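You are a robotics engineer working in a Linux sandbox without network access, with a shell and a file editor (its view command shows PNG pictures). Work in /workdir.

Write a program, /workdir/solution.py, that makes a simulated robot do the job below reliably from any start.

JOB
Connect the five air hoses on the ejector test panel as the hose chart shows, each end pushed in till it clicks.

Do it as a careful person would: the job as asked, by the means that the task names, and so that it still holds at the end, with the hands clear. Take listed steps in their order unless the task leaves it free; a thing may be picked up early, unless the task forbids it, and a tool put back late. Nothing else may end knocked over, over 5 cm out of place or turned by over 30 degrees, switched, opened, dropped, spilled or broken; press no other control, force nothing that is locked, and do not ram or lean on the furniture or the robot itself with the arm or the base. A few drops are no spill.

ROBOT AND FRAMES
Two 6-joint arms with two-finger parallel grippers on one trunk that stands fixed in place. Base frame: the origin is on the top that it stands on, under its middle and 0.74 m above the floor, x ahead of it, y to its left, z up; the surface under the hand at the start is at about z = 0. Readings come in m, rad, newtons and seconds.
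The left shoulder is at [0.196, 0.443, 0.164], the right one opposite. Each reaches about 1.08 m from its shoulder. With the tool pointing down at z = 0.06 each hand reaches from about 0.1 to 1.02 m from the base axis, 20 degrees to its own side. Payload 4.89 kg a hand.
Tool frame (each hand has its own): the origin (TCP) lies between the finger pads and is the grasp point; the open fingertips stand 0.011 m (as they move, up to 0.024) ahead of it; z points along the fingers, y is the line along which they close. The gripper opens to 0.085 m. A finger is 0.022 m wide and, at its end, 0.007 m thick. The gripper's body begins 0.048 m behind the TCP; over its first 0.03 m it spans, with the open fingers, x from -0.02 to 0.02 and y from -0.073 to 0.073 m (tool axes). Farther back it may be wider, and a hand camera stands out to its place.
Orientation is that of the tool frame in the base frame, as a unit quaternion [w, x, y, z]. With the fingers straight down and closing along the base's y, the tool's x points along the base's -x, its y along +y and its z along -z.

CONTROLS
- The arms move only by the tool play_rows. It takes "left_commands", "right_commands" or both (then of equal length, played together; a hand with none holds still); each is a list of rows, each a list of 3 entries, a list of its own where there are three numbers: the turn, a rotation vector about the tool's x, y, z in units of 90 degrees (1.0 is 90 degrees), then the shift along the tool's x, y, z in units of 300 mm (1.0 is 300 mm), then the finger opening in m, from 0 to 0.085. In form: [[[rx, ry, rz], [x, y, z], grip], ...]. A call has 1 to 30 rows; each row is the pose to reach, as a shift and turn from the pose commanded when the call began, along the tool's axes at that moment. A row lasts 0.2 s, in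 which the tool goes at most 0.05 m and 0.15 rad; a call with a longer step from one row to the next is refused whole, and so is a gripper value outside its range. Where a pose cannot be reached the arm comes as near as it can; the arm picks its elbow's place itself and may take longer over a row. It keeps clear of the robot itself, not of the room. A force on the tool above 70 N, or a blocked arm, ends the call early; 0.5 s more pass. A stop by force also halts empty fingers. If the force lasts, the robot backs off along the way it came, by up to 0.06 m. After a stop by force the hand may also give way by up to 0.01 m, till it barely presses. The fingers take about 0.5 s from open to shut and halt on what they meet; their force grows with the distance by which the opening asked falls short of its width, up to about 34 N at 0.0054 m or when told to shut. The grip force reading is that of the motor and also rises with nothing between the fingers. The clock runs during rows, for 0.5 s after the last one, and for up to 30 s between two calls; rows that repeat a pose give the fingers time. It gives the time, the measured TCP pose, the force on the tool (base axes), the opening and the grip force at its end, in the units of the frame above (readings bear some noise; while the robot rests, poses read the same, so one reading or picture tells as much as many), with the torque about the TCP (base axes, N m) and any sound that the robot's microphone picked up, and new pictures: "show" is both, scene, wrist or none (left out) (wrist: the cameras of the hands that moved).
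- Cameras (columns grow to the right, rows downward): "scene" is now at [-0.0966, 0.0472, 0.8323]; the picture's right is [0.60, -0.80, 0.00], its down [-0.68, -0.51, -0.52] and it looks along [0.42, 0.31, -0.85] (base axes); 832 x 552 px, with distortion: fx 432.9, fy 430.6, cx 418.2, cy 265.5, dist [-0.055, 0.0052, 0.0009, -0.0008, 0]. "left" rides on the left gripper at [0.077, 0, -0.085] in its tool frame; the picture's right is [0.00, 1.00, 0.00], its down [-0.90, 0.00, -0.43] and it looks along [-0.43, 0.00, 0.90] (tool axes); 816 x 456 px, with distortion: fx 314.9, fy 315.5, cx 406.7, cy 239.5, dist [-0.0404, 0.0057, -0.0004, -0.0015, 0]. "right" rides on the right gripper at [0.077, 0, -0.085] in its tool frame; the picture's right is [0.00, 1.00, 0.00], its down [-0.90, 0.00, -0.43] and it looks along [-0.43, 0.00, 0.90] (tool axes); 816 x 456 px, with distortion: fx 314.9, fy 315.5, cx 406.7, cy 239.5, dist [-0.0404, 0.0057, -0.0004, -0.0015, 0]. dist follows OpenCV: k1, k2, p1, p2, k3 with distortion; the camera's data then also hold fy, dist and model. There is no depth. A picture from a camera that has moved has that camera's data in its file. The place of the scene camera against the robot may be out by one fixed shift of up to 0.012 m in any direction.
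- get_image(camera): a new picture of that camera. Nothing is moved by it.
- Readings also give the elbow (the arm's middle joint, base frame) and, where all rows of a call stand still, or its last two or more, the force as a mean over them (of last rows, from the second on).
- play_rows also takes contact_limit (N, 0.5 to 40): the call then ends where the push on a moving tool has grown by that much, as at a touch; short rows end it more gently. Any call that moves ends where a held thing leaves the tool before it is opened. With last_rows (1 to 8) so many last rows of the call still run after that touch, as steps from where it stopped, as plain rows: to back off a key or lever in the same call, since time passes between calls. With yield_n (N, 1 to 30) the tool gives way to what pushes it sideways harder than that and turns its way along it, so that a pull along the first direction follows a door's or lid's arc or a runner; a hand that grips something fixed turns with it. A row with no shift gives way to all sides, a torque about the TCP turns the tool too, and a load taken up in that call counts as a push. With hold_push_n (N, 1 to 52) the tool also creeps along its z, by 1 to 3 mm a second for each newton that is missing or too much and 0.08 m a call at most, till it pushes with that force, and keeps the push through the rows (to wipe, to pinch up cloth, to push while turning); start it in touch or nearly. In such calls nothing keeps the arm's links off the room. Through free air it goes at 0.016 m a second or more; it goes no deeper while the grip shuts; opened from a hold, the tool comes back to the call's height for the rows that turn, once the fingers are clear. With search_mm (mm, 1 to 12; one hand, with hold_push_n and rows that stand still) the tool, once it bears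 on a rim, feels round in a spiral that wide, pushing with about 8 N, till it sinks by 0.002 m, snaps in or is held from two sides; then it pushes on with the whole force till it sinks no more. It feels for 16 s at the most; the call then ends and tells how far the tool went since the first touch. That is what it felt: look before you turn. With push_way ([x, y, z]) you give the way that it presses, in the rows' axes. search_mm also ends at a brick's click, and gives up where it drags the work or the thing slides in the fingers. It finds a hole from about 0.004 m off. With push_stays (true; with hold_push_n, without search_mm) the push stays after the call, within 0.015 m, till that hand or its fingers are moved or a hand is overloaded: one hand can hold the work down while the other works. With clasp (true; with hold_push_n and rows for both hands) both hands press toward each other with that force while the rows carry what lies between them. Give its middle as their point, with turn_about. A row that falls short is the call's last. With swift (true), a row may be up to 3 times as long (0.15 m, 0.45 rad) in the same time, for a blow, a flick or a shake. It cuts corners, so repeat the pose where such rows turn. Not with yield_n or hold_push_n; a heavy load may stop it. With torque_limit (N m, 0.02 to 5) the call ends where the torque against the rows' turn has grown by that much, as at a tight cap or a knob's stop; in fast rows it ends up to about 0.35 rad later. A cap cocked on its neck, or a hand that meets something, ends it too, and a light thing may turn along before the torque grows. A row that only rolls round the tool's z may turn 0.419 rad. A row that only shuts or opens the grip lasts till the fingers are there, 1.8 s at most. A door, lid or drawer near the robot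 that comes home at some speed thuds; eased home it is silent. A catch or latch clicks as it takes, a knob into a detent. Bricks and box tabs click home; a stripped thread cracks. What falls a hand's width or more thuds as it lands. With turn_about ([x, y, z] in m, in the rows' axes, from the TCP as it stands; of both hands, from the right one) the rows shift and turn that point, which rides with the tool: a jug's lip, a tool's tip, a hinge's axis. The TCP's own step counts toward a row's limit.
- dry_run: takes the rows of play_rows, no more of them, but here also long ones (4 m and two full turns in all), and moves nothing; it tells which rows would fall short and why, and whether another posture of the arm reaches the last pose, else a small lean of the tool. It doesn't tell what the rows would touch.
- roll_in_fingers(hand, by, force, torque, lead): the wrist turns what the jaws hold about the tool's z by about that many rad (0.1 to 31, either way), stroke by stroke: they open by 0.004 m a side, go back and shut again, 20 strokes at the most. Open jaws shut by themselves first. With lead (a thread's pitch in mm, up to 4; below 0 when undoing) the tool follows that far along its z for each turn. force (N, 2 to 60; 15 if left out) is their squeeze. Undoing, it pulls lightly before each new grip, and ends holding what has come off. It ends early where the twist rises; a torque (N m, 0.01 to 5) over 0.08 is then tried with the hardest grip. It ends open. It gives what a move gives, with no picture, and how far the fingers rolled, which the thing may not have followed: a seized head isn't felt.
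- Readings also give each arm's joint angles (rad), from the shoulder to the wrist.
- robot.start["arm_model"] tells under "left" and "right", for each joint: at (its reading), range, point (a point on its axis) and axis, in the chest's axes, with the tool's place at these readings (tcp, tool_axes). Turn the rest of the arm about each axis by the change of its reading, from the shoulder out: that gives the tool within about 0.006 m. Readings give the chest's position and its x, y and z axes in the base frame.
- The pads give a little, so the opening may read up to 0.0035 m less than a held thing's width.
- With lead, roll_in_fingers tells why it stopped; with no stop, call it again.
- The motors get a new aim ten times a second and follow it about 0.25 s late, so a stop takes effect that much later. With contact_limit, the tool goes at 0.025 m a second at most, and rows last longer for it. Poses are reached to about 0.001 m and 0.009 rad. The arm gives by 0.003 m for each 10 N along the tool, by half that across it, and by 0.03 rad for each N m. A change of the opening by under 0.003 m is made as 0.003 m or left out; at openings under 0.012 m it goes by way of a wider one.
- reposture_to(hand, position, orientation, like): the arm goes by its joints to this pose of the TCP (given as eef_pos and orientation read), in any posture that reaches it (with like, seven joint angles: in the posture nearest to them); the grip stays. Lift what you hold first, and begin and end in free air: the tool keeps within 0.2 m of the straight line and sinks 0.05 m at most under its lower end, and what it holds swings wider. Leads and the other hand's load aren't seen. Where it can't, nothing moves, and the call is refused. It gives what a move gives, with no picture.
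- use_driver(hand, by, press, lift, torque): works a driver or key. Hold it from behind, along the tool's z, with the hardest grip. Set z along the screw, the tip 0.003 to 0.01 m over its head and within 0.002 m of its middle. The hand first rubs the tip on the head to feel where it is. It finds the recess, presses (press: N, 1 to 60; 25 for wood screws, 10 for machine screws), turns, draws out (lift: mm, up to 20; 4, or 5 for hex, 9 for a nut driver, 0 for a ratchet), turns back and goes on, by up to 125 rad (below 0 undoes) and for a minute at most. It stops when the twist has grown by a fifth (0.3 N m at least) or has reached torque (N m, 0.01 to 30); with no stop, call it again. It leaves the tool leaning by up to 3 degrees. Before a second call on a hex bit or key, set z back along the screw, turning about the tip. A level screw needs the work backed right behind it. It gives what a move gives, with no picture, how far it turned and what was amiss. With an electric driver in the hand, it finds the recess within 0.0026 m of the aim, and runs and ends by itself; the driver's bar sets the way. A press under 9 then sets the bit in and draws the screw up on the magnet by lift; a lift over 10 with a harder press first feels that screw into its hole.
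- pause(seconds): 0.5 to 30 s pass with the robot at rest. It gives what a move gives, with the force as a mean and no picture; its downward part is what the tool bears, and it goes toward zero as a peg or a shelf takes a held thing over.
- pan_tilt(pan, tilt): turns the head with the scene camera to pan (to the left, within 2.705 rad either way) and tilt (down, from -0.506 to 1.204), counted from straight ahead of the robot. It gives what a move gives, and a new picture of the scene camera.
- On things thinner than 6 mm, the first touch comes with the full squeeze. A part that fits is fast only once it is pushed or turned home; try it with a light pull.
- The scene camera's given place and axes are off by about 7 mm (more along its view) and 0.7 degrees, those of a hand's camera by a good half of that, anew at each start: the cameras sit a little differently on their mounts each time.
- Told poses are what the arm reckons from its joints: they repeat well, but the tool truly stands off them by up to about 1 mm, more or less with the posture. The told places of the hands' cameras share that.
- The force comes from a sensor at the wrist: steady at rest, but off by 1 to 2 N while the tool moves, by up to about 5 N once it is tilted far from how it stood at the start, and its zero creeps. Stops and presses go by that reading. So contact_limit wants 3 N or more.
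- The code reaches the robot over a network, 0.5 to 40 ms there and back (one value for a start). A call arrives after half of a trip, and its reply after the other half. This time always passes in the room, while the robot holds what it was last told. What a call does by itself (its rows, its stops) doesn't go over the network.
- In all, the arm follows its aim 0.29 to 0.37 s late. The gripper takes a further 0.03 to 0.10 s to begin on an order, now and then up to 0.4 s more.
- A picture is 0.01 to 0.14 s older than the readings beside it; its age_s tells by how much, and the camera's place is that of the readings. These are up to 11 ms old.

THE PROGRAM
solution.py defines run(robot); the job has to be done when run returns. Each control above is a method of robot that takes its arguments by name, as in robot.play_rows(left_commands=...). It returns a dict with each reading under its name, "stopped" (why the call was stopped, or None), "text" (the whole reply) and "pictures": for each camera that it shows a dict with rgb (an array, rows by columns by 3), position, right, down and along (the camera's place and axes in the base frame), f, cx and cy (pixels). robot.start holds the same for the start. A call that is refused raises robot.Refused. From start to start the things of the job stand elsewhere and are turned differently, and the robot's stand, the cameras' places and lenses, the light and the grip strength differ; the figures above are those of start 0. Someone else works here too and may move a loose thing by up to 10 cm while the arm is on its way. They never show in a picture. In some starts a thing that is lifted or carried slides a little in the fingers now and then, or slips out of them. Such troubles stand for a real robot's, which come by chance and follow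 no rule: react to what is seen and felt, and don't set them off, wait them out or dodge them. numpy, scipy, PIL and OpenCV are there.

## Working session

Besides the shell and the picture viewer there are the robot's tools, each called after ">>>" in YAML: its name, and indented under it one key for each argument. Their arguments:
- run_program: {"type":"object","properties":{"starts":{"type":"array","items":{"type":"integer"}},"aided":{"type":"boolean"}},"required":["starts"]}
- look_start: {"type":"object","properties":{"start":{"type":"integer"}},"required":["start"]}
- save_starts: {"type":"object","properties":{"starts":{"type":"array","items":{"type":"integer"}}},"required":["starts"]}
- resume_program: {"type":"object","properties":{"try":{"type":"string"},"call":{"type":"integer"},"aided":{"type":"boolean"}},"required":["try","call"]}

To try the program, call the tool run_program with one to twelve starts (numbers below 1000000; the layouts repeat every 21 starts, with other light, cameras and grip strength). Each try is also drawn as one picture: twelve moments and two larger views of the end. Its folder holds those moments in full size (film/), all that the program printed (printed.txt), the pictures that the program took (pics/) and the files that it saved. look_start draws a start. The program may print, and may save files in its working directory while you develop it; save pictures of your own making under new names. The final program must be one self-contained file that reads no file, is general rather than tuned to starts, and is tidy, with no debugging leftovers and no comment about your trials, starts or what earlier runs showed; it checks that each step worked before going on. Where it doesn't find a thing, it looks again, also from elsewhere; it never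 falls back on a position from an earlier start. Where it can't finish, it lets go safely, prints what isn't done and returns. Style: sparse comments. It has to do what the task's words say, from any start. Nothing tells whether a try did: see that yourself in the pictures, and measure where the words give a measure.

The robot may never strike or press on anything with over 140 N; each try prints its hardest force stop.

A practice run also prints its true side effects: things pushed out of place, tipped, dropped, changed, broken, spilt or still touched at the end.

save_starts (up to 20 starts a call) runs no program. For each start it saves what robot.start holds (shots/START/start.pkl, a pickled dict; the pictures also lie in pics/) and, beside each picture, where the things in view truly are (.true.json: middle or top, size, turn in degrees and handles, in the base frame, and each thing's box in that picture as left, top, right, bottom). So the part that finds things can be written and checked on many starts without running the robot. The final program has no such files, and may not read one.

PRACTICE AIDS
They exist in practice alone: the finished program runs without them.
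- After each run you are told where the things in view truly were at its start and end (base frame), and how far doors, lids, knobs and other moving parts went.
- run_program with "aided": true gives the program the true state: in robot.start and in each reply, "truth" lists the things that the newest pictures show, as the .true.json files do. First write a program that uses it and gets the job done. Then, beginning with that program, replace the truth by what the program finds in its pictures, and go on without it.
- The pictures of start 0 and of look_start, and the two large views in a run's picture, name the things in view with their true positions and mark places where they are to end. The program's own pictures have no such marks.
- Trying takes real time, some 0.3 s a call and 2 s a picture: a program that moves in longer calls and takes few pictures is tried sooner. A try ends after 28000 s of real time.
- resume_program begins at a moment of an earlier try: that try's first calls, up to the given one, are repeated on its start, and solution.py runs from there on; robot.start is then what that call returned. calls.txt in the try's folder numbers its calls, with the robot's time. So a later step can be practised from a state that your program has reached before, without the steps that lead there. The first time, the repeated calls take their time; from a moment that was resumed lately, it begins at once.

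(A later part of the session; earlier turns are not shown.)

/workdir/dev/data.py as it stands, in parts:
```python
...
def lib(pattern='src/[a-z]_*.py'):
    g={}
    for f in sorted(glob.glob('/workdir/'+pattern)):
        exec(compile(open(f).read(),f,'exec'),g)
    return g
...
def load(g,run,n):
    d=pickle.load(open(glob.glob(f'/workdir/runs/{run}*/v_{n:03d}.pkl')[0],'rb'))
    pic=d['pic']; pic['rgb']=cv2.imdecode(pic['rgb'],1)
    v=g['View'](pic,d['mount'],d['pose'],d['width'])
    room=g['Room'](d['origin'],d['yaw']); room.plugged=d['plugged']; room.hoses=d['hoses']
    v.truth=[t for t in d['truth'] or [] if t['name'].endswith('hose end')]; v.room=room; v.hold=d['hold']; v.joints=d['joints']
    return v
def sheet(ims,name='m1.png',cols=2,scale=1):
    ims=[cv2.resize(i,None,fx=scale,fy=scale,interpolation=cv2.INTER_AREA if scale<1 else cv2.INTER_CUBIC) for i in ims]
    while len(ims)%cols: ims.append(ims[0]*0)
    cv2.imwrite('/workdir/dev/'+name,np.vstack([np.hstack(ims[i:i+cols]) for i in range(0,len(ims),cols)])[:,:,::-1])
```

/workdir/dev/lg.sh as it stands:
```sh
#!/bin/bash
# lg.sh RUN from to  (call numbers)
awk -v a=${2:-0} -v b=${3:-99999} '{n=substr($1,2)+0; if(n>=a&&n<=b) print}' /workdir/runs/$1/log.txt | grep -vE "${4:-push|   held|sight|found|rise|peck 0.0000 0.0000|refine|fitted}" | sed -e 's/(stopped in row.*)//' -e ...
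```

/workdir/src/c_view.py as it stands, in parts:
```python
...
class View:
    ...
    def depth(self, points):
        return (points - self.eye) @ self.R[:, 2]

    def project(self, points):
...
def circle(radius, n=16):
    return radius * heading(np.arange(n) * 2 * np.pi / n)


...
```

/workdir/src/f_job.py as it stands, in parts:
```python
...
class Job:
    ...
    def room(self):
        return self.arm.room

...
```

>>> run_program:
  starts: [148,134,141,146,130,131]
  aided: true

```text
start 148: the program ran to its end; ended at 1027 s after 561 calls; force stops 0; side effects: none; picture: runs/043_start148/film.png
truly, at the start (base frame, m): black hose middle [0.263, 0.656, 0.005]; black hose end middle [0.151, 0.582, 0.007], turned 123.0 degrees; black hose end middle [0.379, 0.723, 0.008], turned 120.0 degrees; blue hose middle [0.267, 0.654, 0.007]; blue hose end middle [0.158, 0.731, 0.006], turned -126.0 degrees; blue hose end middle [0.386, 0.59, 0.006], turned -117.0 degrees; yellow hose middle [0.343, 0.68, 0.009]; yellow hose end middle [0.214, 0.716, 0.007], turned -110.0 degrees; yellow hose end middle [0.475, 0.655, 0.006], turned -101.0 degrees; blue hose middle [0.499, 0.121, 0.004]; blue hose end middle [0.365, 0.121, 0.006], turned -89.0 degrees; blue hose end middle [0.633, 0.129, 0.006], turned -88.0 degrees; yellow hose middle [0.29, 0.132, 0.004]; yellow hose end middle [0.165, 0.18, 0.007], turned -109.0 degrees; yellow hose end middle [0.417, 0.089, 0.007], turned -109.0 degrees; yellow cloth middle [0.344, -0.187, 0.021], its own corners [[0.382, -0.146, 0.055], [0.292, -0.112, 0.03], [0.294, -0.246, 0.005], [0.382, -0.28, 0.014]], 29% lying open
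truly, at the end (base frame, m): black hose middle [0.386, 0.443, 0.144]; black hose end middle [0.369, 0.403, 0.069], turned -72.0 degrees; black hose end middle [0.394, 0.487, 0.073], turned -109.0 degrees; blue hose middle [0.321, 0.333, 0.132]; blue hose end middle [0.344, 0.269, 0.063], turned 100.0 degrees; blue hose end middle [0.321, 0.379, 0.07], turned 6.0 degrees; yellow hose middle [0.277, 0.332, 0.135]; yellow hose end middle [0.275, 0.268, 0.063], turned -34.0 degrees; yellow hose end middle [0.27, 0.38, 0.069], turned 41.0 degrees; blue hose middle [0.331, 0.483, 0.137]; blue hose end middle [0.32, 0.426, 0.069], turned 60.0 degrees; blue hose end middle [0.345, 0.537, 0.064], turned -81.0 degrees; yellow hose middle [0.273, 0.482, 0.137]; yellow hose end middle [0.27, 0.426, 0.069], turned 62.0 degrees; yellow hose end middle [0.275, 0.537, 0.063], turned -12.0 degrees; yellow cloth middle [0.344, -0.187, 0.021], its own corners [[0.382, -0.146, 0.055], [0.292, -0.112, 0.03], [0.294, -0.246, 0.005], [0.382, -0.28, 0.014]], 29% lying open
the yellow end clicked in 2B
the yellow end clicked in RIGHT BACK
the yellow end clicked in 1B
the yellow end clicked in LEFT BACK
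the blue end clicked in RIGHT OUT
the blue end clicked in 2A
the blue end clicked in 1A
the blue end clicked in LEFT OUT
the black end clicked in P
the black end clicked in AIR
all five hoses are connected

start 134: the program ran to its end; ended at 995 s after 559 calls; force stops 0; side effects: none; picture: runs/043_start134/film.png
truly, at the start (base frame, m): black hose middle [0.398, 0.744, 0.004]; black hose end middle [0.264, 0.751, 0.007], turned -91.0 degrees; black hose end middle [0.532, 0.744, 0.007], turned -91.0 degrees; blue hose middle [0.447, 0.648, 0.004]; blue hose end middle [0.318, 0.611, 0.006], turned -72.0 degrees; blue hose end middle [0.574, 0.691, 0.006], turned -72.0 degrees; yellow hose middle [0.245, 0.607, 0.004]; yellow hose end middle [0.124, 0.549, 0.007], turned -63.0 degrees; yellow hose end middle [0.364, 0.67, 0.007], turned -63.0 degrees; blue hose middle [0.455, 0.104, 0.004]; blue hose end middle [0.322, 0.092, 0.006], turned -83.0 degrees; blue hose end middle [0.588, 0.123, 0.006], turned -83.0 degrees; yellow hose middle [0.304, 0.184, 0.004]; yellow hose end middle [0.174, 0.22, 0.007], turned -104.0 degrees; yellow hose end middle [0.434, 0.154, 0.007], turned -104.0 degrees; yellow cloth middle [0.344, -0.187, 0.021], its own corners [[0.382, -0.146, 0.055], [0.292, -0.112, 0.03], [0.294, -0.246, 0.005], [0.382, -0.28, 0.014]], 29% lying open
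truly, at the end (base frame, m): black hose middle [0.379, 0.442, 0.144]; black hose end middle [0.393, 0.488, 0.073], turned -170.0 degrees; black hose end middle [0.37, 0.402, 0.07], turned -171.0 degrees; blue hose middle [0.329, 0.322, 0.137]; blue hose end middle [0.32, 0.379, 0.069], turned 147.0 degrees; blue hose end middle [0.345, 0.268, 0.064], turned -103.0 degrees; yellow hose middle [0.269, 0.322, 0.137]; yellow hose end middle [0.27, 0.379, 0.069], turned 141.0 degrees; yellow hose end middle [0.275, 0.268, 0.063], turned -169.0 degrees; blue hose middle [0.326, 0.484, 0.136]; blue hose end middle [0.319, 0.426, 0.07], turned 60.0 degrees; blue hose end middle [0.344, 0.538, 0.064], turned -70.0 degrees; yellow hose middle [0.275, 0.482, 0.137]; yellow hose end middle [0.27, 0.426, 0.07], turned 68.0 degrees; yellow hose end middle [0.275, 0.538, 0.063], turned 1.0 degrees; yellow cloth middle [0.344, -0.187, 0.021], its own corners [[0.382, -0.146, 0.055], [0.292, -0.112, 0.03], [0.294, -0.246, 0.005], [0.382, -0.28, 0.014]], 29% lying open
the yellow end clicked in 2B
the yellow end clicked in RIGHT BACK
the yellow end clicked in 1B
the yellow end clicked in LEFT BACK
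the blue end clicked in 2A
the blue end clicked in RIGHT OUT
the blue end clicked in 1A
the blue end clicked in LEFT OUT
the black end clicked in AIR
the black end clicked in P
all five hoses are connected

start 141: the program ran to its end; ended at 1268 s after 665 calls; force stops 0; side effects: none; picture: runs/043_start141/film.png
truly, at the start (base frame, m): black hose middle [0.22, 0.78, 0.004]; black hose end middle [0.087, 0.769, 0.006], turned -86.0 degrees; black hose end middle [0.352, 0.805, 0.007], turned -79.0 degrees; blue hose middle [0.226, 0.697, 0.004]; blue hose end middle [0.092, 0.709, 0.006], turned -94.0 degrees; blue hose end middle [0.36, 0.691, 0.006], turned -94.0 degrees; yellow hose middle [0.313, 0.77, 0.007]; yellow hose end middle [0.198, 0.839, 0.007], turned -116.0 degrees; yellow hose end middle [0.426, 0.696, 0.007], turned -125.0 degrees; blue hose middle [0.205, 0.162, 0.004]; blue hose end middle [0.079, 0.208, 0.006], turned -109.0 degrees; blue hose end middle [0.334, 0.122, 0.006], turned -109.0 degrees; yellow hose middle [0.268, 0.204, 0.004]; yellow hose end middle [0.134, 0.205, 0.007], turned -89.0 degrees; yellow hose end middle [0.403, 0.208, 0.007], turned -89.0 degrees; yellow cloth middle [0.294, -0.137, 0.021], its own corners [[0.333, -0.096, 0.055], [0.243, -0.061, 0.03], [0.244, -0.195, 0.005], [0.333, -0.23, 0.014]], 29% lying open
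truly, at the end (base frame, m): black hose middle [0.337, 0.499, 0.144]; black hose end middle [0.344, 0.538, 0.074], turned 159.0 degrees; black hose end middle [0.319, 0.453, 0.07], turned 24.0 degrees; blue hose middle [0.287, 0.534, 0.137]; blue hose end middle [0.27, 0.476, 0.07], turned -28.0 degrees; blue hose end middle [0.295, 0.588, 0.063], turned 23.0 degrees; yellow hose middle [0.225, 0.531, 0.136]; yellow hose end middle [0.22, 0.477, 0.069], turned 92.0 degrees; yellow hose end middle [0.225, 0.588, 0.063], turned 2.0 degrees; blue hose middle [0.286, 0.373, 0.137]; blue hose end middle [0.294, 0.317, 0.064], turned -51.0 degrees; blue hose end middle [0.27, 0.428, 0.07], turned -50.0 degrees; yellow hose middle [0.219, 0.375, 0.137]; yellow hose end middle [0.22, 0.428, 0.069], turned 51.0 degrees; yellow hose end middle [0.224, 0.318, 0.064], turned 175.0 degrees; yellow cloth middle [0.294, -0.137, 0.021], its own corners [[0.333, -0.096, 0.055], [0.243, -0.061, 0.03], [0.244, -0.195, 0.005], [0.333, -0.23, 0.014]], 29% lying open
the yellow end clicked in LEFT BACK
the yellow end clicked in 1B
the blue end clicked in LEFT OUT
the free end of the hose in LEFT OUT cannot be brought to 1A
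the blue end clicked in 1A
the blue end clicked in LEFT OUT
the black end clicked in P
the black end clicked in AIR
the yellow end clicked in RIGHT BACK
the yellow end clicked in 2B
the blue end clicked in RIGHT OUT
the free end of the hose in RIGHT OUT cannot be brought to 2A
the blue end clicked in RIGHT OUT
the blue end clicked in 2A
all five hoses are connected

start 146: the program ran to its end; ended at 1223 s after 711 calls; force stops 0; side effects: none; picture: runs/043_start146/film.png
truly, at the start (base frame, m): black hose middle [0.4, 0.782, 0.004]; black hose end middle [0.267, 0.799, 0.007], turned -96.0 degrees; black hose end middle [0.534, 0.771, 0.007], turned -96.0 degrees; blue hose middle [0.26, 0.657, 0.007]; blue hose end middle [0.131, 0.692, 0.006], turned -104.0 degrees; blue hose end middle [0.39, 0.621, 0.012], turned -107.0 degrees; yellow hose middle [0.361, 0.713, 0.004]; yellow hose end middle [0.23, 0.744, 0.006], turned -100.0 degrees; yellow hose end middle [0.491, 0.68, 0.006], turned -107.0 degrees; blue hose middle [0.361, 0.138, 0.004]; blue hose end middle [0.229, 0.162, 0.006], turned -99.0 degrees; blue hose end middle [0.494, 0.12, 0.006], turned -99.0 degrees; yellow hose middle [0.306, 0.231, 0.004]; yellow hose end middle [0.173, 0.213, 0.007], turned -81.0 degrees; yellow cloth middle [0.294, -0.137, 0.021], its own corners [[0.333, -0.096, 0.055], [0.243, -0.061, 0.03], [0.244, -0.195, 0.005], [0.333, -0.23, 0.014]], 29% lying open; laundry tray middle [0.226, -0.205, 0.015], turned -90.0 degrees
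truly, at the end (base frame, m): black hose middle [0.333, 0.49, 0.143]; black hose end middle [0.321, 0.452, 0.069], turned 51.0 degrees; black hose end middle [0.343, 0.538, 0.073], turned -63.0 degrees; blue hose middle [0.288, 0.53, 0.136]; blue hose end middle [0.295, 0.587, 0.064], turned -66.0 degrees; blue hose end middle [0.27, 0.477, 0.07], turned -55.0 degrees; yellow hose middle [0.222, 0.54, 0.136]; yellow hose end middle [0.225, 0.588, 0.063], turned -178.0 degrees; yellow hose end middle [0.22, 0.477, 0.07], turned 155.0 degrees; blue hose middle [0.282, 0.375, 0.136]; blue hose end middle [0.294, 0.317, 0.063], turned -40.0 degrees; blue hose end middle [0.27, 0.428, 0.069], turned -140.0 degrees; yellow hose middle [0.224, 0.373, 0.137]; yellow hose end middle [0.224, 0.317, 0.064], turned -31.0 degrees; yellow hose end middle [0.221, 0.428, 0.069], turned -119.0 degrees; yellow cloth middle [0.294, -0.137, 0.021], its own corners [[0.333, -0.096, 0.055], [0.243, -0.061, 0.03], [0.244, -0.195, 0.005], [0.333, -0.23, 0.014]], 29% lying open
the yellow end clicked in 1B
the free end of the hose in 1B cannot be brought to LEFT BACK
the yellow end clicked in 1B
the yellow end clicked in LEFT BACK
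the blue end clicked in 1A
the blue end clicked in LEFT OUT
the yellow end clicked in LEFT BACK
the black end clicked in AIR
the black end clicked in P
the yellow end clicked in RIGHT BACK
the yellow end clicked in 2B
the blue end clicked in RIGHT OUT
the free end of the hose in RIGHT OUT cannot be brought to 2A
the blue end clicked in RIGHT OUT
the blue end clicked in 2A
all five hoses are connected

start 130: the program ran to its end; ended at 1313 s after 690 calls; force stops 0; side effects: none; picture: runs/043_start130/film.png
truly, at the start (base frame, m): black hose middle [0.466, 0.7, 0.004]; black hose end middle [0.339, 0.744, 0.007], turned -108.0 degrees; black hose end middle [0.595, 0.662, 0.007], turned -108.0 degrees; blue hose middle [0.3, 0.664, 0.008]; blue hose end middle [0.18, 0.725, 0.007], turned 61.0 degrees; blue hose end middle [0.421, 0.606, 0.007], turned 66.0 degrees; yellow hose middle [0.312, 0.657, 0.004]; yellow hose end middle [0.178, 0.645, 0.007], turned -83.0 degrees; yellow hose end middle [0.445, 0.67, 0.007], turned -86.0 degrees; blue hose middle [0.302, 0.126, 0.004]; blue hose end middle [0.18, 0.182, 0.006], turned -114.0 degrees; blue hose end middle [0.426, 0.075, 0.006], turned -114.0 degrees; yellow hose middle [0.403, 0.15, 0.004]; yellow hose end middle [0.281, 0.205, 0.007], turned -113.0 degrees; yellow hose end middle [0.528, 0.101, 0.007], turned -113.0 degrees; hose chart middle [0.642, 0.402, 0.133], turned -90.0 degrees
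truly, at the end (base frame, m): black hose middle [0.466, 0.7, 0.004]; black hose end middle [0.595, 0.662, 0.007], turned -108.0 degrees; blue hose middle [0.402, 0.358, 0.042]; blue hose end middle [0.289, 0.411, 0.054], turned -90.0 degrees; blue hose end middle [0.452, 0.254, 0.009], turned 170.0 degrees; yellow hose middle [0.259, 0.297, 0.031]; yellow hose end middle [0.234, 0.343, 0.017], turned -94.0 degrees; yellow hose end middle [0.325, 0.195, 0.009], turned -90.0 degrees; blue hose middle [0.142, 0.539, 0.013]; blue hose end middle [0.167, 0.629, 0.01], turned -73.0 degrees; blue hose end middle [0.23, 0.458, 0.017], turned 67.0 degrees; yellow hose middle [0.274, 0.489, 0.137]; yellow hose end middle [0.27, 0.427, 0.07], turned 62.0 degrees; yellow hose end middle [0.275, 0.538, 0.063], turned -22.0 degrees; yellow cloth middle [0.344, -0.187, 0.021], its own corners [[0.382, -0.146, 0.055], [0.292, -0.112, 0.03], [0.294, -0.246, 0.005], [0.382, -0.28, 0.014]], 29% lying open; laundry tray middle [0.275, -0.255, 0.015], turned -90.0 degrees
the yellow end clicked in 2B
the yellow end clicked in RIGHT BACK
the yellow end clicked in 1B
the yellow end clicked in LEFT BACK
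the blue end clicked in 1A
the blue end clicked in LEFT OUT
the blue end clicked in 2A
the blue end clicked in RIGHT OUT
the free end of the hose in 2B cannot be brought to RIGHT BACK
the yellow end has moved
the blue hose caught on something
the free end of the hose in RIGHT OUT cannot be brought to 2A
the blue end clicked in RIGHT OUT
the blue end clicked in 2A
the yellow end has moved
the yellow end has moved
the fingers did not close on the yellow sleeve
the yellow end is stuck in 2B
not done: the blue hose from 1A to LEFT OUT
not done: the yellow hose from 2B to RIGHT BACK
not done: the black hose from P to AIR

start 131: the program ran to its end; ended at 1025 s after 558 calls; force stops 0; side effects: none; picture: runs/043_start131/film.png
truly, at the start (base frame, m): black hose middle [0.44, 0.693, 0.004]; black hose end middle [0.306, 0.684, 0.007], turned -86.0 degrees; black hose end middle [0.573, 0.712, 0.006], turned -82.0 degrees; blue hose middle [0.471, 0.576, 0.004]; blue hose end middle [0.337, 0.565, 0.006], turned -84.0 degrees; blue hose end middle [0.604, 0.594, 0.006], turned -84.0 degrees; yellow hose middle [0.296, 0.663, 0.009]; yellow hose end middle [0.169, 0.62, 0.006], turned -71.0 degrees; yellow hose end middle [0.419, 0.716, 0.007], turned -65.0 degrees; blue hose middle [0.252, 0.149, 0.008]; blue hose end middle [0.128, 0.201, 0.006], turned -112.0 degrees; blue hose end middle [0.378, 0.104, 0.007], turned -108.0 degrees; yellow hose middle [0.289, 0.118, 0.004]; yellow hose end middle [0.16, 0.082, 0.007], turned -74.0 degrees; yellow hose end middle [0.417, 0.158, 0.007], turned -74.0 degrees; yellow cloth middle [0.344, -0.237, 0.021], its own corners [[0.382, -0.196, 0.055], [0.292, -0.162, 0.03], [0.294, -0.296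, 0.005], [0.382, -0.33, 0.014]], 29% lying open
truly, at the end (base frame, m): black hose middle [0.379, 0.393, 0.144]; black hose end middle [0.393, 0.438, 0.074], turned -178.0 degrees; black hose end middle [0.37, 0.352, 0.07], turned -164.0 degrees; blue hose middle [0.329, 0.27, 0.137]; blue hose end middle [0.32, 0.328, 0.07], turned 137.0 degrees; blue hose end middle [0.345, 0.218, 0.063], turned -129.0 degrees; yellow hose middle [0.269, 0.271, 0.137]; yellow hose end middle [0.27, 0.328, 0.07], turned 116.0 degrees; yellow hose end middle [0.275, 0.218, 0.063], turned -140.0 degrees; blue hose middle [0.32, 0.423, 0.132]; blue hose end middle [0.343, 0.487, 0.064], turned 7.0 degrees; blue hose end middle [0.321, 0.376, 0.07], turned -94.0 degrees; yellow hose middle [0.266, 0.424, 0.134]; yellow hose end middle [0.274, 0.487, 0.064], turned 2.0 degrees; yellow hose end middle [0.271, 0.376, 0.07], turned -95.0 degrees; yellow cloth middle [0.344, -0.237, 0.021], its own corners [[0.382, -0.196, 0.055], [0.292, -0.162, 0.03], [0.294, -0.296, 0.005], [0.382, -0.33, 0.014]], 29% lying open
the yellow end clicked in 2B
the yellow end clicked in RIGHT BACK
the yellow end clicked in LEFT BACK
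the yellow end clicked in 1B
the blue end clicked in 2A
the blue end clicked in RIGHT OUT
the blue end clicked in LEFT OUT
the blue end clicked in 1A
the black end clicked in AIR
the black end clicked in P
all five hoses are connected
```

```bash
cd /workdir; dev/lg.sh 043_start130 0 900 "push|sight|rise|peck 0.0000 0.0000|fitted|refine|held|found|standoff|closed|hold " 190 | sed -n '/STEP (blue/,$p' | head -130
```

```text
[223 414s p58] STEP (blue, (1A, LEFT OUT)) None None 0
[236 451s p63]   grip 1.2992 [0.1982 0.7383 0.0231] lean 0.6100 depth 0.0057 skew 0.0000 roll [0.0001 0.0003 1.    ] back [0.0001 0.0003 1.    ]
[251 495s p67]   flop 2.0000 now None None best (1A, 8) 1.7585
[258 513s p69]   flop 8.0000 now (1A, 8) 2.4001 best (LEFT OUT, 31) 1.8109
[262 519s p71]   seat 1A way -100.0000 mouth-port [0.3597 0.4684 0.5797]
[279 542s p71]       !! None (heard: snap) [0.3182 0.4105 0.0864] F [0.56 0.93 8.1 ] M [ 0.52 -0.05 -0.06]
[283 549s p71] STEP (blue, (1A, LEFT OUT)) 1A True 0
[289 560s p74]   traced 1.0000 [0.3133 0.5976 0.0134] [ 0.0323  0.521  -0.8529] err [ 1.3  2.6 -2.6] yaw 86/-110.0 tilt 31.5/31
[289 560s p74]   plan second 0.5660 out 92.5383 0.1688
[293 569s p76]   plan second 0.6360 out 92.6473 0.1695
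[293 569s p76]   grip 0.2517 [0.3157 0.5983 0.0378] lean 0.6100 depth 0.0095 skew 0.0000 roll [0.2039 0.8417 0.4999] back [0.2039 0.8417 0.4999]
[302 582s p78]       carry [0.3322 0.5776 0.0782] [-0.1636  0.3095 -0.5413] 0.6446
[303 585s p78]       carry [0.35  0.551 0.122] [ 0.2415  0.7949 -1.1062] 1.3834
[307 588s p80]   seat LEFT OUT way 70.0000 mouth-port [-0.0167 -0.4555  0.1562]
[323 610s p80]       !! None (heard: snap) [0.3496 0.5503 0.0816] F [ 2.19  3.84 10.73] M [-0.15  0.07 -0.07]
[333 627s p83]   traced 1.0000 [0.3177 0.4239 0.0657] [-0.0516  0.0084 -0.9986] err [-2.3 -2.1 -3.3] yaw 171/112.0 tilt 3.0/1
[333 627s p83]   arc [0.2942 0.1196 0.5568]
[333 627s p83] STEP (blue, (2A, RIGHT OUT)) None None 0
[344 653s p88]   grip 0.5700 [0.1964 0.1753 0.0231] lean 0.6100 depth 0.0057 skew 0.0000 roll [0.0002 0.0004 1.    ] back [0.0002 0.0004 1.    ]
[360 693s p92]   flop -66.0000 now None None best (2A, 8) 1.8475
[366 704s p94]   flop -66.0000 now (2A, 8) 1.8475 best (2A, 8) 1.8475
[370 710s p96]   seat 2A way -100.0000 mouth-port [0.2775 0.387  0.5889]
[387 734s p96]       !! None (heard: snap) [0.3176 0.3622 0.0864] F [ 1.2  -0.66  7.49] M [ 0.48 -0.21 -0.18]
[391 740s p96]       !! None (heard: pop) [0.3595 0.2838 0.2096] F [-1.  -0.4 -2.7] M [ 0.31 -0.11 -0.15]
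[399 757s p100]   inspect 2B False True [0.4907 0.2544 1.4428] [1.   1.   0.69 0.55]
[399 757s p100]   inspect RIGHT BACK True False [-1.1701  0.6246 -0.1192] [0.   0.   0.   0.04]
[399 757s p100]   inspect 1B False True [ 1.1113 -0.9061  0.9225] [0.48 0.98 0.49 0.7 ]
[399 757s p100]   inspect LEFT BACK False True [-0.2101  0.6125 -1.0018] [0.83 0.42 0.98 0.94]
[399 757s p100]   inspect 1A False True [ 0.5469 -0.0738 -0.1288] [1.   0.69 0.96 0.85]
[399 757s p100]   inspect LEFT OUT False True [ 0.0157  0.1681 -0.2093] [0.68 0.92 0.96 0.96]
[399 757s p100]   inspect 2A False True [0.4472 0.0371 0.0994] [0.96 0.98 0.78 0.73]
[399 757s p100] STEP (blue, (2A, RIGHT OUT)) 2A True 0
[405 766s p103]   traced 1.0000 [0.4907 0.4236 0.0129] [ 0.5297  0.0561 -0.8463] err [ 4.7  0.6 -3.1] yaw 6/-126.0 tilt 32.2/30
[405 766s p103]   plan second 1.0988 out 14.9000 0.1721
[409 773s p105]   plan second 1.1157 out 14.9211 0.1724
[409 773s p105]   grip 0.2335 [0.4898 0.421  0.038 ] lean 0.6100 depth 0.0095 skew 0.0000 roll [ 0.8787 -0.0108  0.4772] back [ 0.3668 -0.0985  0.9251]
[418 788s p107]       carry [0.4537 0.3879 0.0801] [ 0.2254 -0.6095 -0.1164] 0.6602
[419 792s p107]       carry [0.4124 0.3583 0.1216] [ 0.2559 -0.2157 -0.2538] 0.4200
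[420 795s p107]       carry [0.4137 0.297  0.121 ] [-0.3293  0.1807 -0.8345] 0.9151
[421 799s p107]       carry [0.3607 0.2615 0.1217] [-0.0334 -0.6038 -0.4076] 0.7293
[422 800s p107]       carry [0.3394 0.2565 0.1213] [-0.1938  0.0968 -0.7829] 0.8123
[426 804s p109]   seat RIGHT OUT way -120.0000 mouth-port [ 0.4651 -0.0524  0.4854]
[442 825s p109]       !! None (heard: snap) [0.3401 0.2575 0.081 ] F [-0.94 -0.73  7.85] M [ 0.32 -0.17 -0.09]
[452 841s p112]   traced 1.0000 [0.3182 0.3758 0.0666] [-0.026  -0.141  -0.9897] err [-1.8 -3.2 -2.4] yaw -100/-23.0 tilt 8.2/1
[452 841s p112]   arc [ 0.1657 -0.5257 -0.3265]
[452 841s p112] STEP (yellow, (2B, RIGHT BACK)) 2B True 0
[458 851s p115]   traced 0.9630 [0.3151 0.2463 0.029 ] [ 0.1079 -0.3584 -0.9273] err [4.1 1.3 1. ] yaw -73/-111.0 tilt 22.0/16
[458 851s p115]   plan second None out -72.8809 0.1400
[458 851s p115] SETBACK the free end of the hose in 2B cannot be brought to RIGHT BACK
[459 854s p115] STEP (yellow, (2B, RIGHT BACK)) 2B True 2
[463 864s p117]   grip 7.3190 [0.2893 0.3793 0.0858] lean 0.7850 depth 0.0057 skew 0.0000 roll [1. 0. 0.] back [0.7648 0.     0.6442]
[465 869s p118] SETBACK the yellow end has moved
[466 871s p118]       !! None (heard: pop) [0.3768 0.379  0.2091] F [ 0.1  0.1 -1.1] M [ 0.    0.16 -0.01]
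[475 889s p122]   inspect 2B False True [ 0.7333 -0.788   1.5307] [0.57 0.43 0.95 0.75]
[475 889s p122]   inspect 1B False True [ 0.2564 -0.6897  0.9036] [0.53 0.44 0.89 0.84]
[475 889s p122]   inspect LEFT BACK False True [ 0.3525 -0.1223  0.0008] [1.   0.96 0.9  0.74]
[475 889s p122]   inspect 1A False True [ 0.2768 -0.1594 -0.3572] [0.94 0.76 0.82 1.  ]
[475 889s p122]   inspect LEFT OUT False True [ 0.0488 -0.2832  0.6346] [0.96 0.93 0.92 0.96]
[475 889s p122]   inspect 2A True False [-2.2106 -1.0861 -0.2289] [0.   0.   0.55 0.  ]
[475 889s p122]   inspect RIGHT OUT False True [-0.1103  0.8383 -1.1112] [0.94 0.96 0.82 0.78]
[475 889s p122] STEP (blue, (2A, RIGHT OUT)) RIGHT OUT True 0
[481 899s p125]   traced 0.9630 [0.3214 0.4281 0.0659] [ 0.0889  0.5246 -0.8467] err [ 1.4  2.1 -3.1] yaw 80/112.0 tilt 32.1/1
[481 899s p125]   plan second 4.5742 out 98.7160 0.1606
[485 909s p127]   plan second 4.7875 out 98.9782 0.1607
[485 909s p127]   grip 0.6162 [0.3363 0.4219 0.0832] lean 0.9600 depth 0.0095 skew 0.0000 roll [ 0.9549 -0.2964 -0.0174] back [ 0.9549 -0.2964 -0.0174]
[494 922s p129]       !! stopped in row 1 (left hand): the force on th () [0.336  0.4213 0.0857] F [-0.2 -0.7  3.8] M [ 0.19  0.45 -0.01]
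[494 922s p129] SETBACK the blue hose caught on something
[498 930s p129] STEP (blue, (2A, RIGHT OUT)) RIGHT OUT True 1
[504 939s p132]   traced 1.0000 [0.3051 0.4071 0.0603] [ 0.0795  0.1695 -0.9823] err [-14.9 -18.9 -10.7] yaw 65/113.0 tilt 10.8/2
[504 939s p132]   plan second 8.5170 out 108.2783 0.1452
[504 939s p132] SETBACK the free end of the hose in RIGHT OUT cannot be brought to 2A
[505 942s p132] STEP (blue, (2A, RIGHT OUT)) RIGHT OUT True 3
[509 954s p134]   grip 0.2987 [0.3454 0.2551 0.081 ] lean 0.6100 depth 0.0095 skew 0.0000 roll [ 0. -1.  0.] back [ 0. -1.  0.]
[518 966s p136]     draw -0.0089 [ 1.0849 -1.6932  0.3271] 0.0129 set()
[519 969s p136]       !! None (heard: pop) [0.346  0.2558 0.1021] F [-0.29 -1.31 -2.89] M [ 0.4   0.05 -0.08]
[519 969s p136]     draw 0.0120 [ 0.1255 -0.3362 -0.2767] 0.0129 {'pop'}
[525 991s p138]   flop 0.0000 now None None best (RIGHT OUT, 26) 3.2514
[532 1011s p140]   flop 0.0000 now (RIGHT OUT, 26) 3.2514 best (RIGHT OUT, 26) 3.2514
[536 1017s p142]   seat RIGHT OUT way 80.0000 mouth-port [ 0.3069 -0.3424  0.5932]
[551 1038s p142]       !! None (heard: snap) [0.348  0.2795 0.0816] F [ 2.34  5.16 11.27] M [-0.1   0.03 -0.07]
[555 1044s p142] STEP (blue, (2A, RIGHT OUT)) RIGHT OUT True 0
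[561 1056s p145]   traced 1.0000 [0.3478 0.137  0.0256] [ 0.0013 -0.0291 -0.9996] err [ 0.8 -1.  -5.4] yaw -87/91.0 tilt 1.7/4
[561 1056s p145]   plan second 2.7076 out -88.9259 0.1298
[565 1065s p147]   plan second 2.6971 out -88.6548 0.1298
[565 1065s p147]   grip 0.0000 [0.3363 0.1379 0.0497] lean 0.6100 depth 0.0095 skew 0.0000 roll [-0.9932 -0.1011  0.0581] back [-0.9932 -0.1011  0.0581]
[574 1078s p149]       carry [0.357  0.1467 0.0905] [-0.2907 -0.4082 -0.8194] 0.9604
[575 1081s p149]       carry [0.3774 0.1586 0.1217] [-0.0622  0.1742 -0.7923] 0.8136
[576 1084s p149]       carry [0.4145 0.1752 0.1212] [-0.9368  0.195  -0.566 ] 1.1117
[577 1087s p149]       carry [0.4518 0.2222 0.1218] [-0.7929  0.0521 -0.495 ] 0.9361
[578 1090s p149]       carry [0.4605 0.2811 0.1219] [ 0.0338 -0.3414 -0.8201] 0.8890
[579 1093s p149]       carry [0.4389 0.337  0.1227] [-0.076   0.3807 -1.1004] 1.1668
[580 1096s p149]       carry [0.3916 0.3743 0.1229] [ 0.7282  0.8669 -0.4514] 1.2188
[581 1099s p149]       carry [0.3327 0.3788 0.122 ] [ 0.4196  1.0392 -0.236 ] 1.1453
[585 1103s p151]   seat 2A way 0.0000 mouth-port [-0.3389 -0.2867  0.2432]
[600 1123s p151]       !! None (heard: snap) [0.3333 0.3787 0.0875] F [ 0.38  0.7  10.76] M [ 0.11  0.18 -0.02]
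[610 1140s p154]   traced 0.9259 [0.3479 0.27   0.0636] [-0.0005  0.0045 -1.    ] err [3.9 2.  0.6] yaw 96/-71.0 tilt 0.3/4
[610 1140s p154]   arc [-0.6755  0.605   1.5375]
[610 1140s p154] STEP (yellow, (2B, RIGHT BACK)) 2B True 3
[614 1153s p156]   grip 6.6233 [0.2893 0.3793 0.0858] lean 0.7850 depth 0.0057 skew 0.0000 roll [1. 0. 0.] back [0.7648 0.     0.6442]
[616 1156s p157] SETBACK the yellow end has moved
[627 1177s p161]   inspect 2B False True [ 0.6934 -0.797   1.4251] [1.   0.62 0.79 0.94]
[627 1177s p161]   inspect 1B False True [ 0.5223 -0.4863 -0.1255] [0.59 0.29 0.69 0.98]
[627 1177s p161]   inspect LEFT BACK False True [ 0.2983 -0.0967  0.1542] [1.   1.   0.96 0.79]
[627 1177s p161]   inspect 1A False True [ 0.1815 -0.4489  1.924 ] [0.96 0.96 0.79 1.  ]
[627 1177s p161]   inspect LEFT OUT False True [-0.0129 -0.2584  0.388 ] [0.96 0.91 0.92 0.94]
[627 1177s p161]   inspect RIGHT OUT False True [-0.3387  0.3471 -0.2792] [0.96 0.91 0.84 0.91]
[627 1177s p161]   inspect 2A False True [1.6325 0.5103 0.8269] [0.96 0.83 0.63 0.7 ]
[627 1177s p161] STEP (yellow, (2B, RIGHT BACK)) 2B True 4
[631 1186s p163]   grip 6.6233 [0.2893 0.3793 0.0858] lean 0.7850 depth 0.0057 skew 0.0000 roll [1. 0. 0.] back [0.7648 0.     0.6442]
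[633 1190s p164] SETBACK the yellow end has moved
[643 1209s p168]   inspect 2B False True [ 0.6217 -0.6501  1.0765] [1.   0.58 0.68 1.  ]
[643 1209s p168]   inspect 1B False True [ 0.4109 -0.472  -0.1366] [0.63 0.35 0.74 0.92]
[643 1209s p168]   inspect LEFT BACK False True [0.2883 0.0208 0.0948] [1.   0.98 1.   0.79]
[643 1209s p168]   inspect 1A False True [ 0.1173 -0.2857  1.8264] [0.98 0.96 0.78 0.98]
[643 1209s p168]   inspect LEFT OUT False True [-0.0463 -0.1151  0.457 ] [0.96 0.91 1.   0.87]
[643 1209s p168]   inspect RIGHT OUT False True [-0.2021  0.3542 -0.7771] [0.91 0.87 0.8  0.82]
[643 1209s p168]   inspect 2A False True [1.3131 0.63   0.0779] [0.94 0.9  0.6  0.46]
[643 1209s p168] STEP (yellow, (2B, RIGHT BACK)) 2B True 5
[648 1225s p170]   grip 11.0453 [0.2737 0.3921 0.087 ] lean 0.6100 depth 0.0095 skew 0.0000 roll [0.2588 0.9659 0.    ] back [0.198  0.7388 0.6442]
[654 1235s p171] SETBACK the fingers did not close on the yellow sleeve
[657 1243s p171]       !! None (heard: pop) [0.304  0.4173 0.2114] F [0.9 1.8 1.8] M [-0.14  0.01 -0.06]
[659 1247s p171]       !! None (heard: pop) [0.3052 0.5086 0.22  ] F [1.13 2.26 2.5 ] M [-0.13  0.   -0.11]
[666 1262s p175]   inspect 2B False True [-0.2853  1.7167  0.0184] [0.84 0.62 0.87 0.88]
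[666 1262s p175]   inspect 1B False True [0.3629 0.9188 1.57  ] [0.5  1.   0.94 1.  ]
[666 1262s p175]   inspect LEFT BACK False True [-0.0811  0.7563 -0.0531] [1.   0.5  0.51 0.96]
[666 1262s p175]   inspect 1A True False [ 2.5431  3.581  -0.7899] [0.13 0.   0.   0.  ]
[666 1262s p175]   inspect LEFT OUT True False [0.0018 0.0011 0.0007] [0. 0. 0. 0.]
[666 1262s p175]   inspect RIGHT OUT False True [-0.001   0.4611  0.674 ] [0.   0.94 0.94 0.87]
[666 1262s p175]   inspect 2A False True [1.4029 0.6073 0.7654] [0.1  0.92 0.85 0.98]
[666 1262s p175] STEP (yellow, (2B, RIGHT BACK)) 2B True 6
```

```bash
cd /workdir; grep -n -E "pop|snap\)|STEP|inspect|SETBACK| seat " runs/043_start146/log.txt | grep -v "push\|draw" | cut -c1-170
```

```text
3:[13 24s p6] STEP (yellow, (1B, LEFT BACK)) None None 0
21:[46 102s p19]   seat 1B way -70.0000 mouth-port [-0.1161  0.4797 -0.1072]
35:[61 121s p19]       !! None (heard: snap) [0.2261 0.4612 0.0866] F [-1.78  1.8   9.33] M [ 0.16 -0.12 -0.18]
38:[65 127s p19] STEP (yellow, (1B, LEFT BACK)) 1B True 0
42:[71 136s p22] SETBACK the free end of the hose in 1B cannot be brought to LEFT BACK
43:[72 138s p22] STEP (yellow, (1B, LEFT BACK)) 1B True 2
51:[85 159s p26]       !! None (heard: pop) [0.2336 0.4801 0.1099] F [-0.48  0.92 -0.14] M [-0.16 -0.06  0.02]
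62:[101 196s p32]   seat 1B way -50.0000 mouth-port [-0.1954  0.3077  0.0839]
76:[117 217s p32]       !! None (heard: snap) [0.2286 0.4664 0.0873] F [ 1.65  1.14 11.29] M [-0.01 -0.24 -0.18]
79:[121 224s p32] STEP (yellow, (1B, LEFT BACK)) 1B True 0
96:[145 262s p41]   seat LEFT BACK way 40.0000 mouth-port [-0.542   0.1112  0.5152]
109:[158 279s p41]       !! None (heard: snap) [0.2385 0.5985 0.0813] F [-0.62  3.42 10.56] M [-0.1   0.16  0.  ]
115:[168 294s p44] STEP (blue, (1A, LEFT OUT)) None None 0
134:[201 374s p56]   seat 1A way 90.0000 mouth-port [-0.8157 -0.5472  0.3467]
146:[215 392s p56]       !! None (heard: snap) [0.2701 0.4933 0.0866] F [-0.67  1.85  8.64] M [-0.22  0.03 -0.01]
149:[219 398s p56]       !! None (heard: pop) [0.3172 0.572  0.2099] F [ 0.3  1.  -1.5] M [-0.25  0.   -0.05]
150:[227 411s p60]   inspect 1B False True [ 0.2961  1.0377 -0.0601] [0.39 0.7  0.8  0.78]
151:[227 411s p60]   inspect LEFT BACK True False [0. 0. 0.] [0. 0. 0. 0.]
152:[227 411s p60]   inspect 1A False True [ 0.209  -0.6309  1.3328] [0.62 0.92 1.   0.9 ]
153:[227 411s p60] STEP (blue, (1A, LEFT OUT)) 1A True 0
174:[255 458s p69]   seat LEFT OUT way 40.0000 mouth-port [-0.4994  0.0386  0.5494]
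188:[271 478s p69]       !! None (heard: snap) [0.3057 0.5964 0.0815] F [ 2.62  1.88 10.24] M [-0.02  0.04 -0.01]
194:[281 493s p72] STEP (yellow, (1B, LEFT BACK)) 1B True 0
211:[305 530s p81]   seat LEFT BACK way 100.0000 mouth-port [-0.5244 -0.5     0.3854]
223:[319 548s p81]       !! None (heard: snap) [0.2226 0.6014 0.0818] F [2.1  0.69 9.74] M [-0.2  -0.06 -0.02]
230:[330 566s p84] STEP (black, (P, AIR)) None None 0
248:[365 646s p97]   seat AIR way 20.0000 mouth-port [-0.2537  0.0753  0.2647]
262:[380 666s p97]       !! None (heard: snap) [0.362  0.5445 0.0898] F [ 2.46 -0.57 10.78] M [-0.04  0.06 -0.02]
265:[384 672s p97] STEP (black, (P, AIR)) AIR True 0
283:[409 709s p106]   seat P way -100.0000 mouth-port [0.0876 0.169  0.1904]
297:[425 730s p106]       !! None (heard: snap) [0.3175 0.439  0.0873] F [ 0.73  0.91 10.88] M [ 0.09 -0.34 -0.19]
303:[435 745s p109] STEP (yellow, (2B, RIGHT BACK)) None None 0
321:[470 821s p122]   seat RIGHT BACK way -120.0000 mouth-port [ 0.2285 -0.2353  0.0609]
333:[483 838s p122]       !! None (heard: snap) [0.2175 0.3034 0.0826] F [-0.2  -0.25 11.43] M [ 0.12 -0.19 -0.1 ]
336:[487 844s p122] STEP (yellow, (2B, RIGHT BACK)) RIGHT BACK True 0
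355:[513 884s p131]   seat 2B way -20.0000 mouth-port [-0.1598  0.1436  0.1189]
368:[527 902s p131]       !! None (heard: snap) [0.233  0.4238 0.0875] F [-0.38  2.2  10.23] M [ 0.01  0.14 -0.01]
374:[537 918s p134] STEP (blue, (2A, RIGHT OUT)) None None 0
392:[573 994s p147]   seat RIGHT OUT way -80.0000 mouth-port [ 0.0777 -0.0147  0.1482]
405:[588 1014s p147]       !! None (heard: snap) [0.2982 0.3011 0.0828] F [0.48 1.46 9.77] M [ 0.15 -0.15 -0.15]
408:[592 1020s p147] STEP (blue, (2A, RIGHT OUT)) RIGHT OUT True 0
412:[598 1028s p150] SETBACK the free end of the hose in RIGHT OUT cannot be brought to 2A
413:[599 1031s p150] STEP (blue, (2A, RIGHT OUT)) RIGHT OUT True 2
421:[613 1056s p154]       !! None (heard: pop) [0.299  0.3058 0.1015] F [-0.74 -0.21 -0.66] M [ 0.07 -0.09 -0.1 ]
432:[629 1094s p160]   seat RIGHT OUT way -120.0000 mouth-port [ 0.4765 -0.0694  0.1741]
446:[645 1115s p160]       !! None (heard: snap) [0.2892 0.3064 0.0811] F [-0.7  -1.22  9.83] M [ 0.19 -0.22 -0.12]
449:[649 1122s p160] STEP (blue, (2A, RIGHT OUT)) RIGHT OUT True 0
469:[675 1169s p169]   seat 2A way -40.0000 mouth-port [-0.1255  0.1441  0.2632]
482:[690 1189s p169]       !! None (heard: snap) [0.2823 0.4181 0.0853] F [1.83 0.25 9.72] M [ 0.03 -0.07 -0.11]
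488:[708 1219s p176]   inspect 1B False True [0.8334 0.0372 0.9304] [0.39 0.39 0.73 1.  ]
489:[708 1219s p176]   inspect 1A False True [-0.3434 -0.0502  0.9075] [0.85 1.   0.69 0.7 ]
490:[708 1219s p176]   inspect LEFT OUT False True [ 0.113  -1.0897  0.8584] [0.77 0.7  0.58 1.  ]
491:[708 1219s p176]   inspect LEFT BACK False True [0.2536 0.0698 0.2888] [1.   0.39 0.81 0.52]
492:[708 1219s p176]   inspect AIR False True [-0.0343  0.1987 -0.2573] [0.92 0.93 0.92 0.87]
493:[708 1219s p176]   inspect P True True [ 0.4439 -0.7401 -0.2333] [0.84 0.94 1.   0.3 ]
494:[708 1219s p176]   inspect RIGHT BACK False True [-0.89   -0.126   0.1943] [0.94 0.9  0.96 0.65]
495:[708 1219s p176]   inspect 2B False True [ 1.2263 -0.2638  0.6627] [0.67 0.94 0.78 0.86]
496:[708 1219s p176]   inspect RIGHT OUT False True [-0.8579  0.0481  0.3776] [0.89 0.81 0.86 0.83]
497:[708 1219s p176]   inspect 2A False True [ 0.6185 -0.2165  0.2977] [0.9  0.98 1.   0.56]
```

```bash
cd /workdir; dev/lg.sh 043_start130 366 392 "push" 200; grep -E "^(38[5-9]|39[0-2]) " runs/043_start130/force.txt | awk '{print $1,$3,$4,$6,$7,$8,"F",$18,$19,$20,"M",$21,$22,$23,$24}'; dev/lg.sh 043_start146 197 220 "push" 200;  cd dev; python - <<'E'
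from data import *
g=lib('src/[a-e]_*.py'); ims=[]
for run,ns in (('043_start130',(95,96)),('043_start146',(55,56))):
    for n in ns:
        v=load(g,run,n); im=v.rgb.copy()
        for pts in v.room.hoses.values():
            for u in v.project(pts[v.depth(pts)>0.02]): cv2.circle(im,tuple(int(x) for x in u),1,(255,0,0),-1)
        ims.append(im)
sheet(ims)
E
```

```text
[366 704s p94]    held err [-0.1 -0.  -1.1] yaw 70/-23.0 tilt 0.4/1 (true flop 9 reach 0.047 dz -0.240, true flop -68 reach 0.171 dz -0.053) belief 2.4282
[366 704s p94]   flop -66.0000 now (2A, 8) 1.8475 best (2A, 8) 1.8475
[368 708s p95]    held err [ 0.7  0.2 -0.2] yaw 70/-23.0 tilt 0.4/1 (true flop 10 reach 0.047 dz -0.110, true flop 1 reach 0.160 dz -0.116, true flop -69 reach 0.170 dz -0.055)
[368 708s p95]    sight -0.9650 -0.5885 0.3278 0.4676
[370 710s p96]    held err [ 1.3  0.4 -1. ] yaw 59/-23.0 tilt 0.2/1 (true flop 9 reach 0.047 dz -0.028, true flop 1 reach 0.160 dz -0.034, true flop -69 reach 0.166 dz -0.060)
[370 710s p96]    sight -0.5832 -1.4837 0.1831 0.3874
[370 710s p96]   seat 2A way -100.0000 mouth-port [0.2775 0.387  0.5889]
[370 710s p96]     peck 0.0000 0.0000
[387 734s p96]       !! None (heard: snap) [0.3176 0.3622 0.0864] F [ 1.2  -0.66  7.49] M [ 0.48 -0.21 -0.18]
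[390 738s p96]    rise 16 25 0.0049
[391 740s p96]       !! None (heard: pop) [0.3595 0.2838 0.2096] F [-1.  -0.4 -2.7] M [ 0.31 -0.11 -0.15]
385 0 0.0129 0.318 0.362 0.0903 F -1.51 -0.95 14.91 M 0.65 -0.1 -0.08 ['push']
386 0 0.0129 0.318 0.3619 0.0901 F -1.39 -0.44 15.88 M 0.73 -0.11 -0.07 ['push']
387 0 0.0129 0.3176 0.3622 0.0864 F 1.2 -0.66 7.49 M 0.48 -0.21 -0.18 ['push']
388 0 0.0129 0.3176 0.3622 0.0864 F -0.6 -1.0 -1.1 M 0.33 -0.09 -0.12 ['let_go']
389 0.024 0.0238 0.3176 0.3622 0.0863 F -1.23 -1.09 -1.56 M 0.26 -0.12 -0.13 ['let_go']
390 0.024 0.0238 0.312 0.3307 0.0982 F -0.6 -0.6 -1.8 M 0.28 -0.06 -0.11 ['let_go']
391 0.024 0.0238 0.3595 0.2838 0.2096 F -1.0 -0.4 -2.7 M 0.31 -0.11 -0.15 ['rise']
392 0.024 0.0238 0.3176 0.3334 0.2133 F -1.19 -1.03 -2.82 M 0.39 -0.07 -0.12 ['tour']
[197 368s p54]    held err [ 0.1  0.3 -0.2] yaw -13/-55.0 tilt 0.2/1 (true flop 65 reach 0.165 dz -0.056) belief 2.4428
[197 368s p54]   flop 64.0000 now (1A, 27) 1.7334 best (1A, 27) 1.7334
[199 371s p55]    held err [-0.2  0.5 -0.6] yaw -13/-56.0 tilt 0.2/1 (true flop 63 reach 0.166 dz -0.054)
[199 371s p55]    sight -1.0630 -0.4956 0.2857 0.2656
[201 374s p56]    held err [-0.   0.3 -0.7] yaw -81/-56.0 tilt 0.2/1 (true flop 65 reach 0.165 dz -0.055)
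[201 374s p56]    sight -1.2585 -0.2367 0.2128 0.4650
[201 374s p56]   seat 1A way 90.0000 mouth-port [-0.8157 -0.5472  0.3467]
[201 374s p56]     peck 0.0000 0.0000
[215 392s p56]       !! None (heard: snap) [0.2701 0.4933 0.0866] F [-0.67  1.85  8.64] M [-0.22  0.03 -0.01]
[218 396s p56]    rise 10 25 0.0042
[219 398s p56]       !! None (heard: pop) [0.3172 0.572  0.2099] F [ 0.3  1.  -1.5] M [-0.25  0.   -0.05]
```

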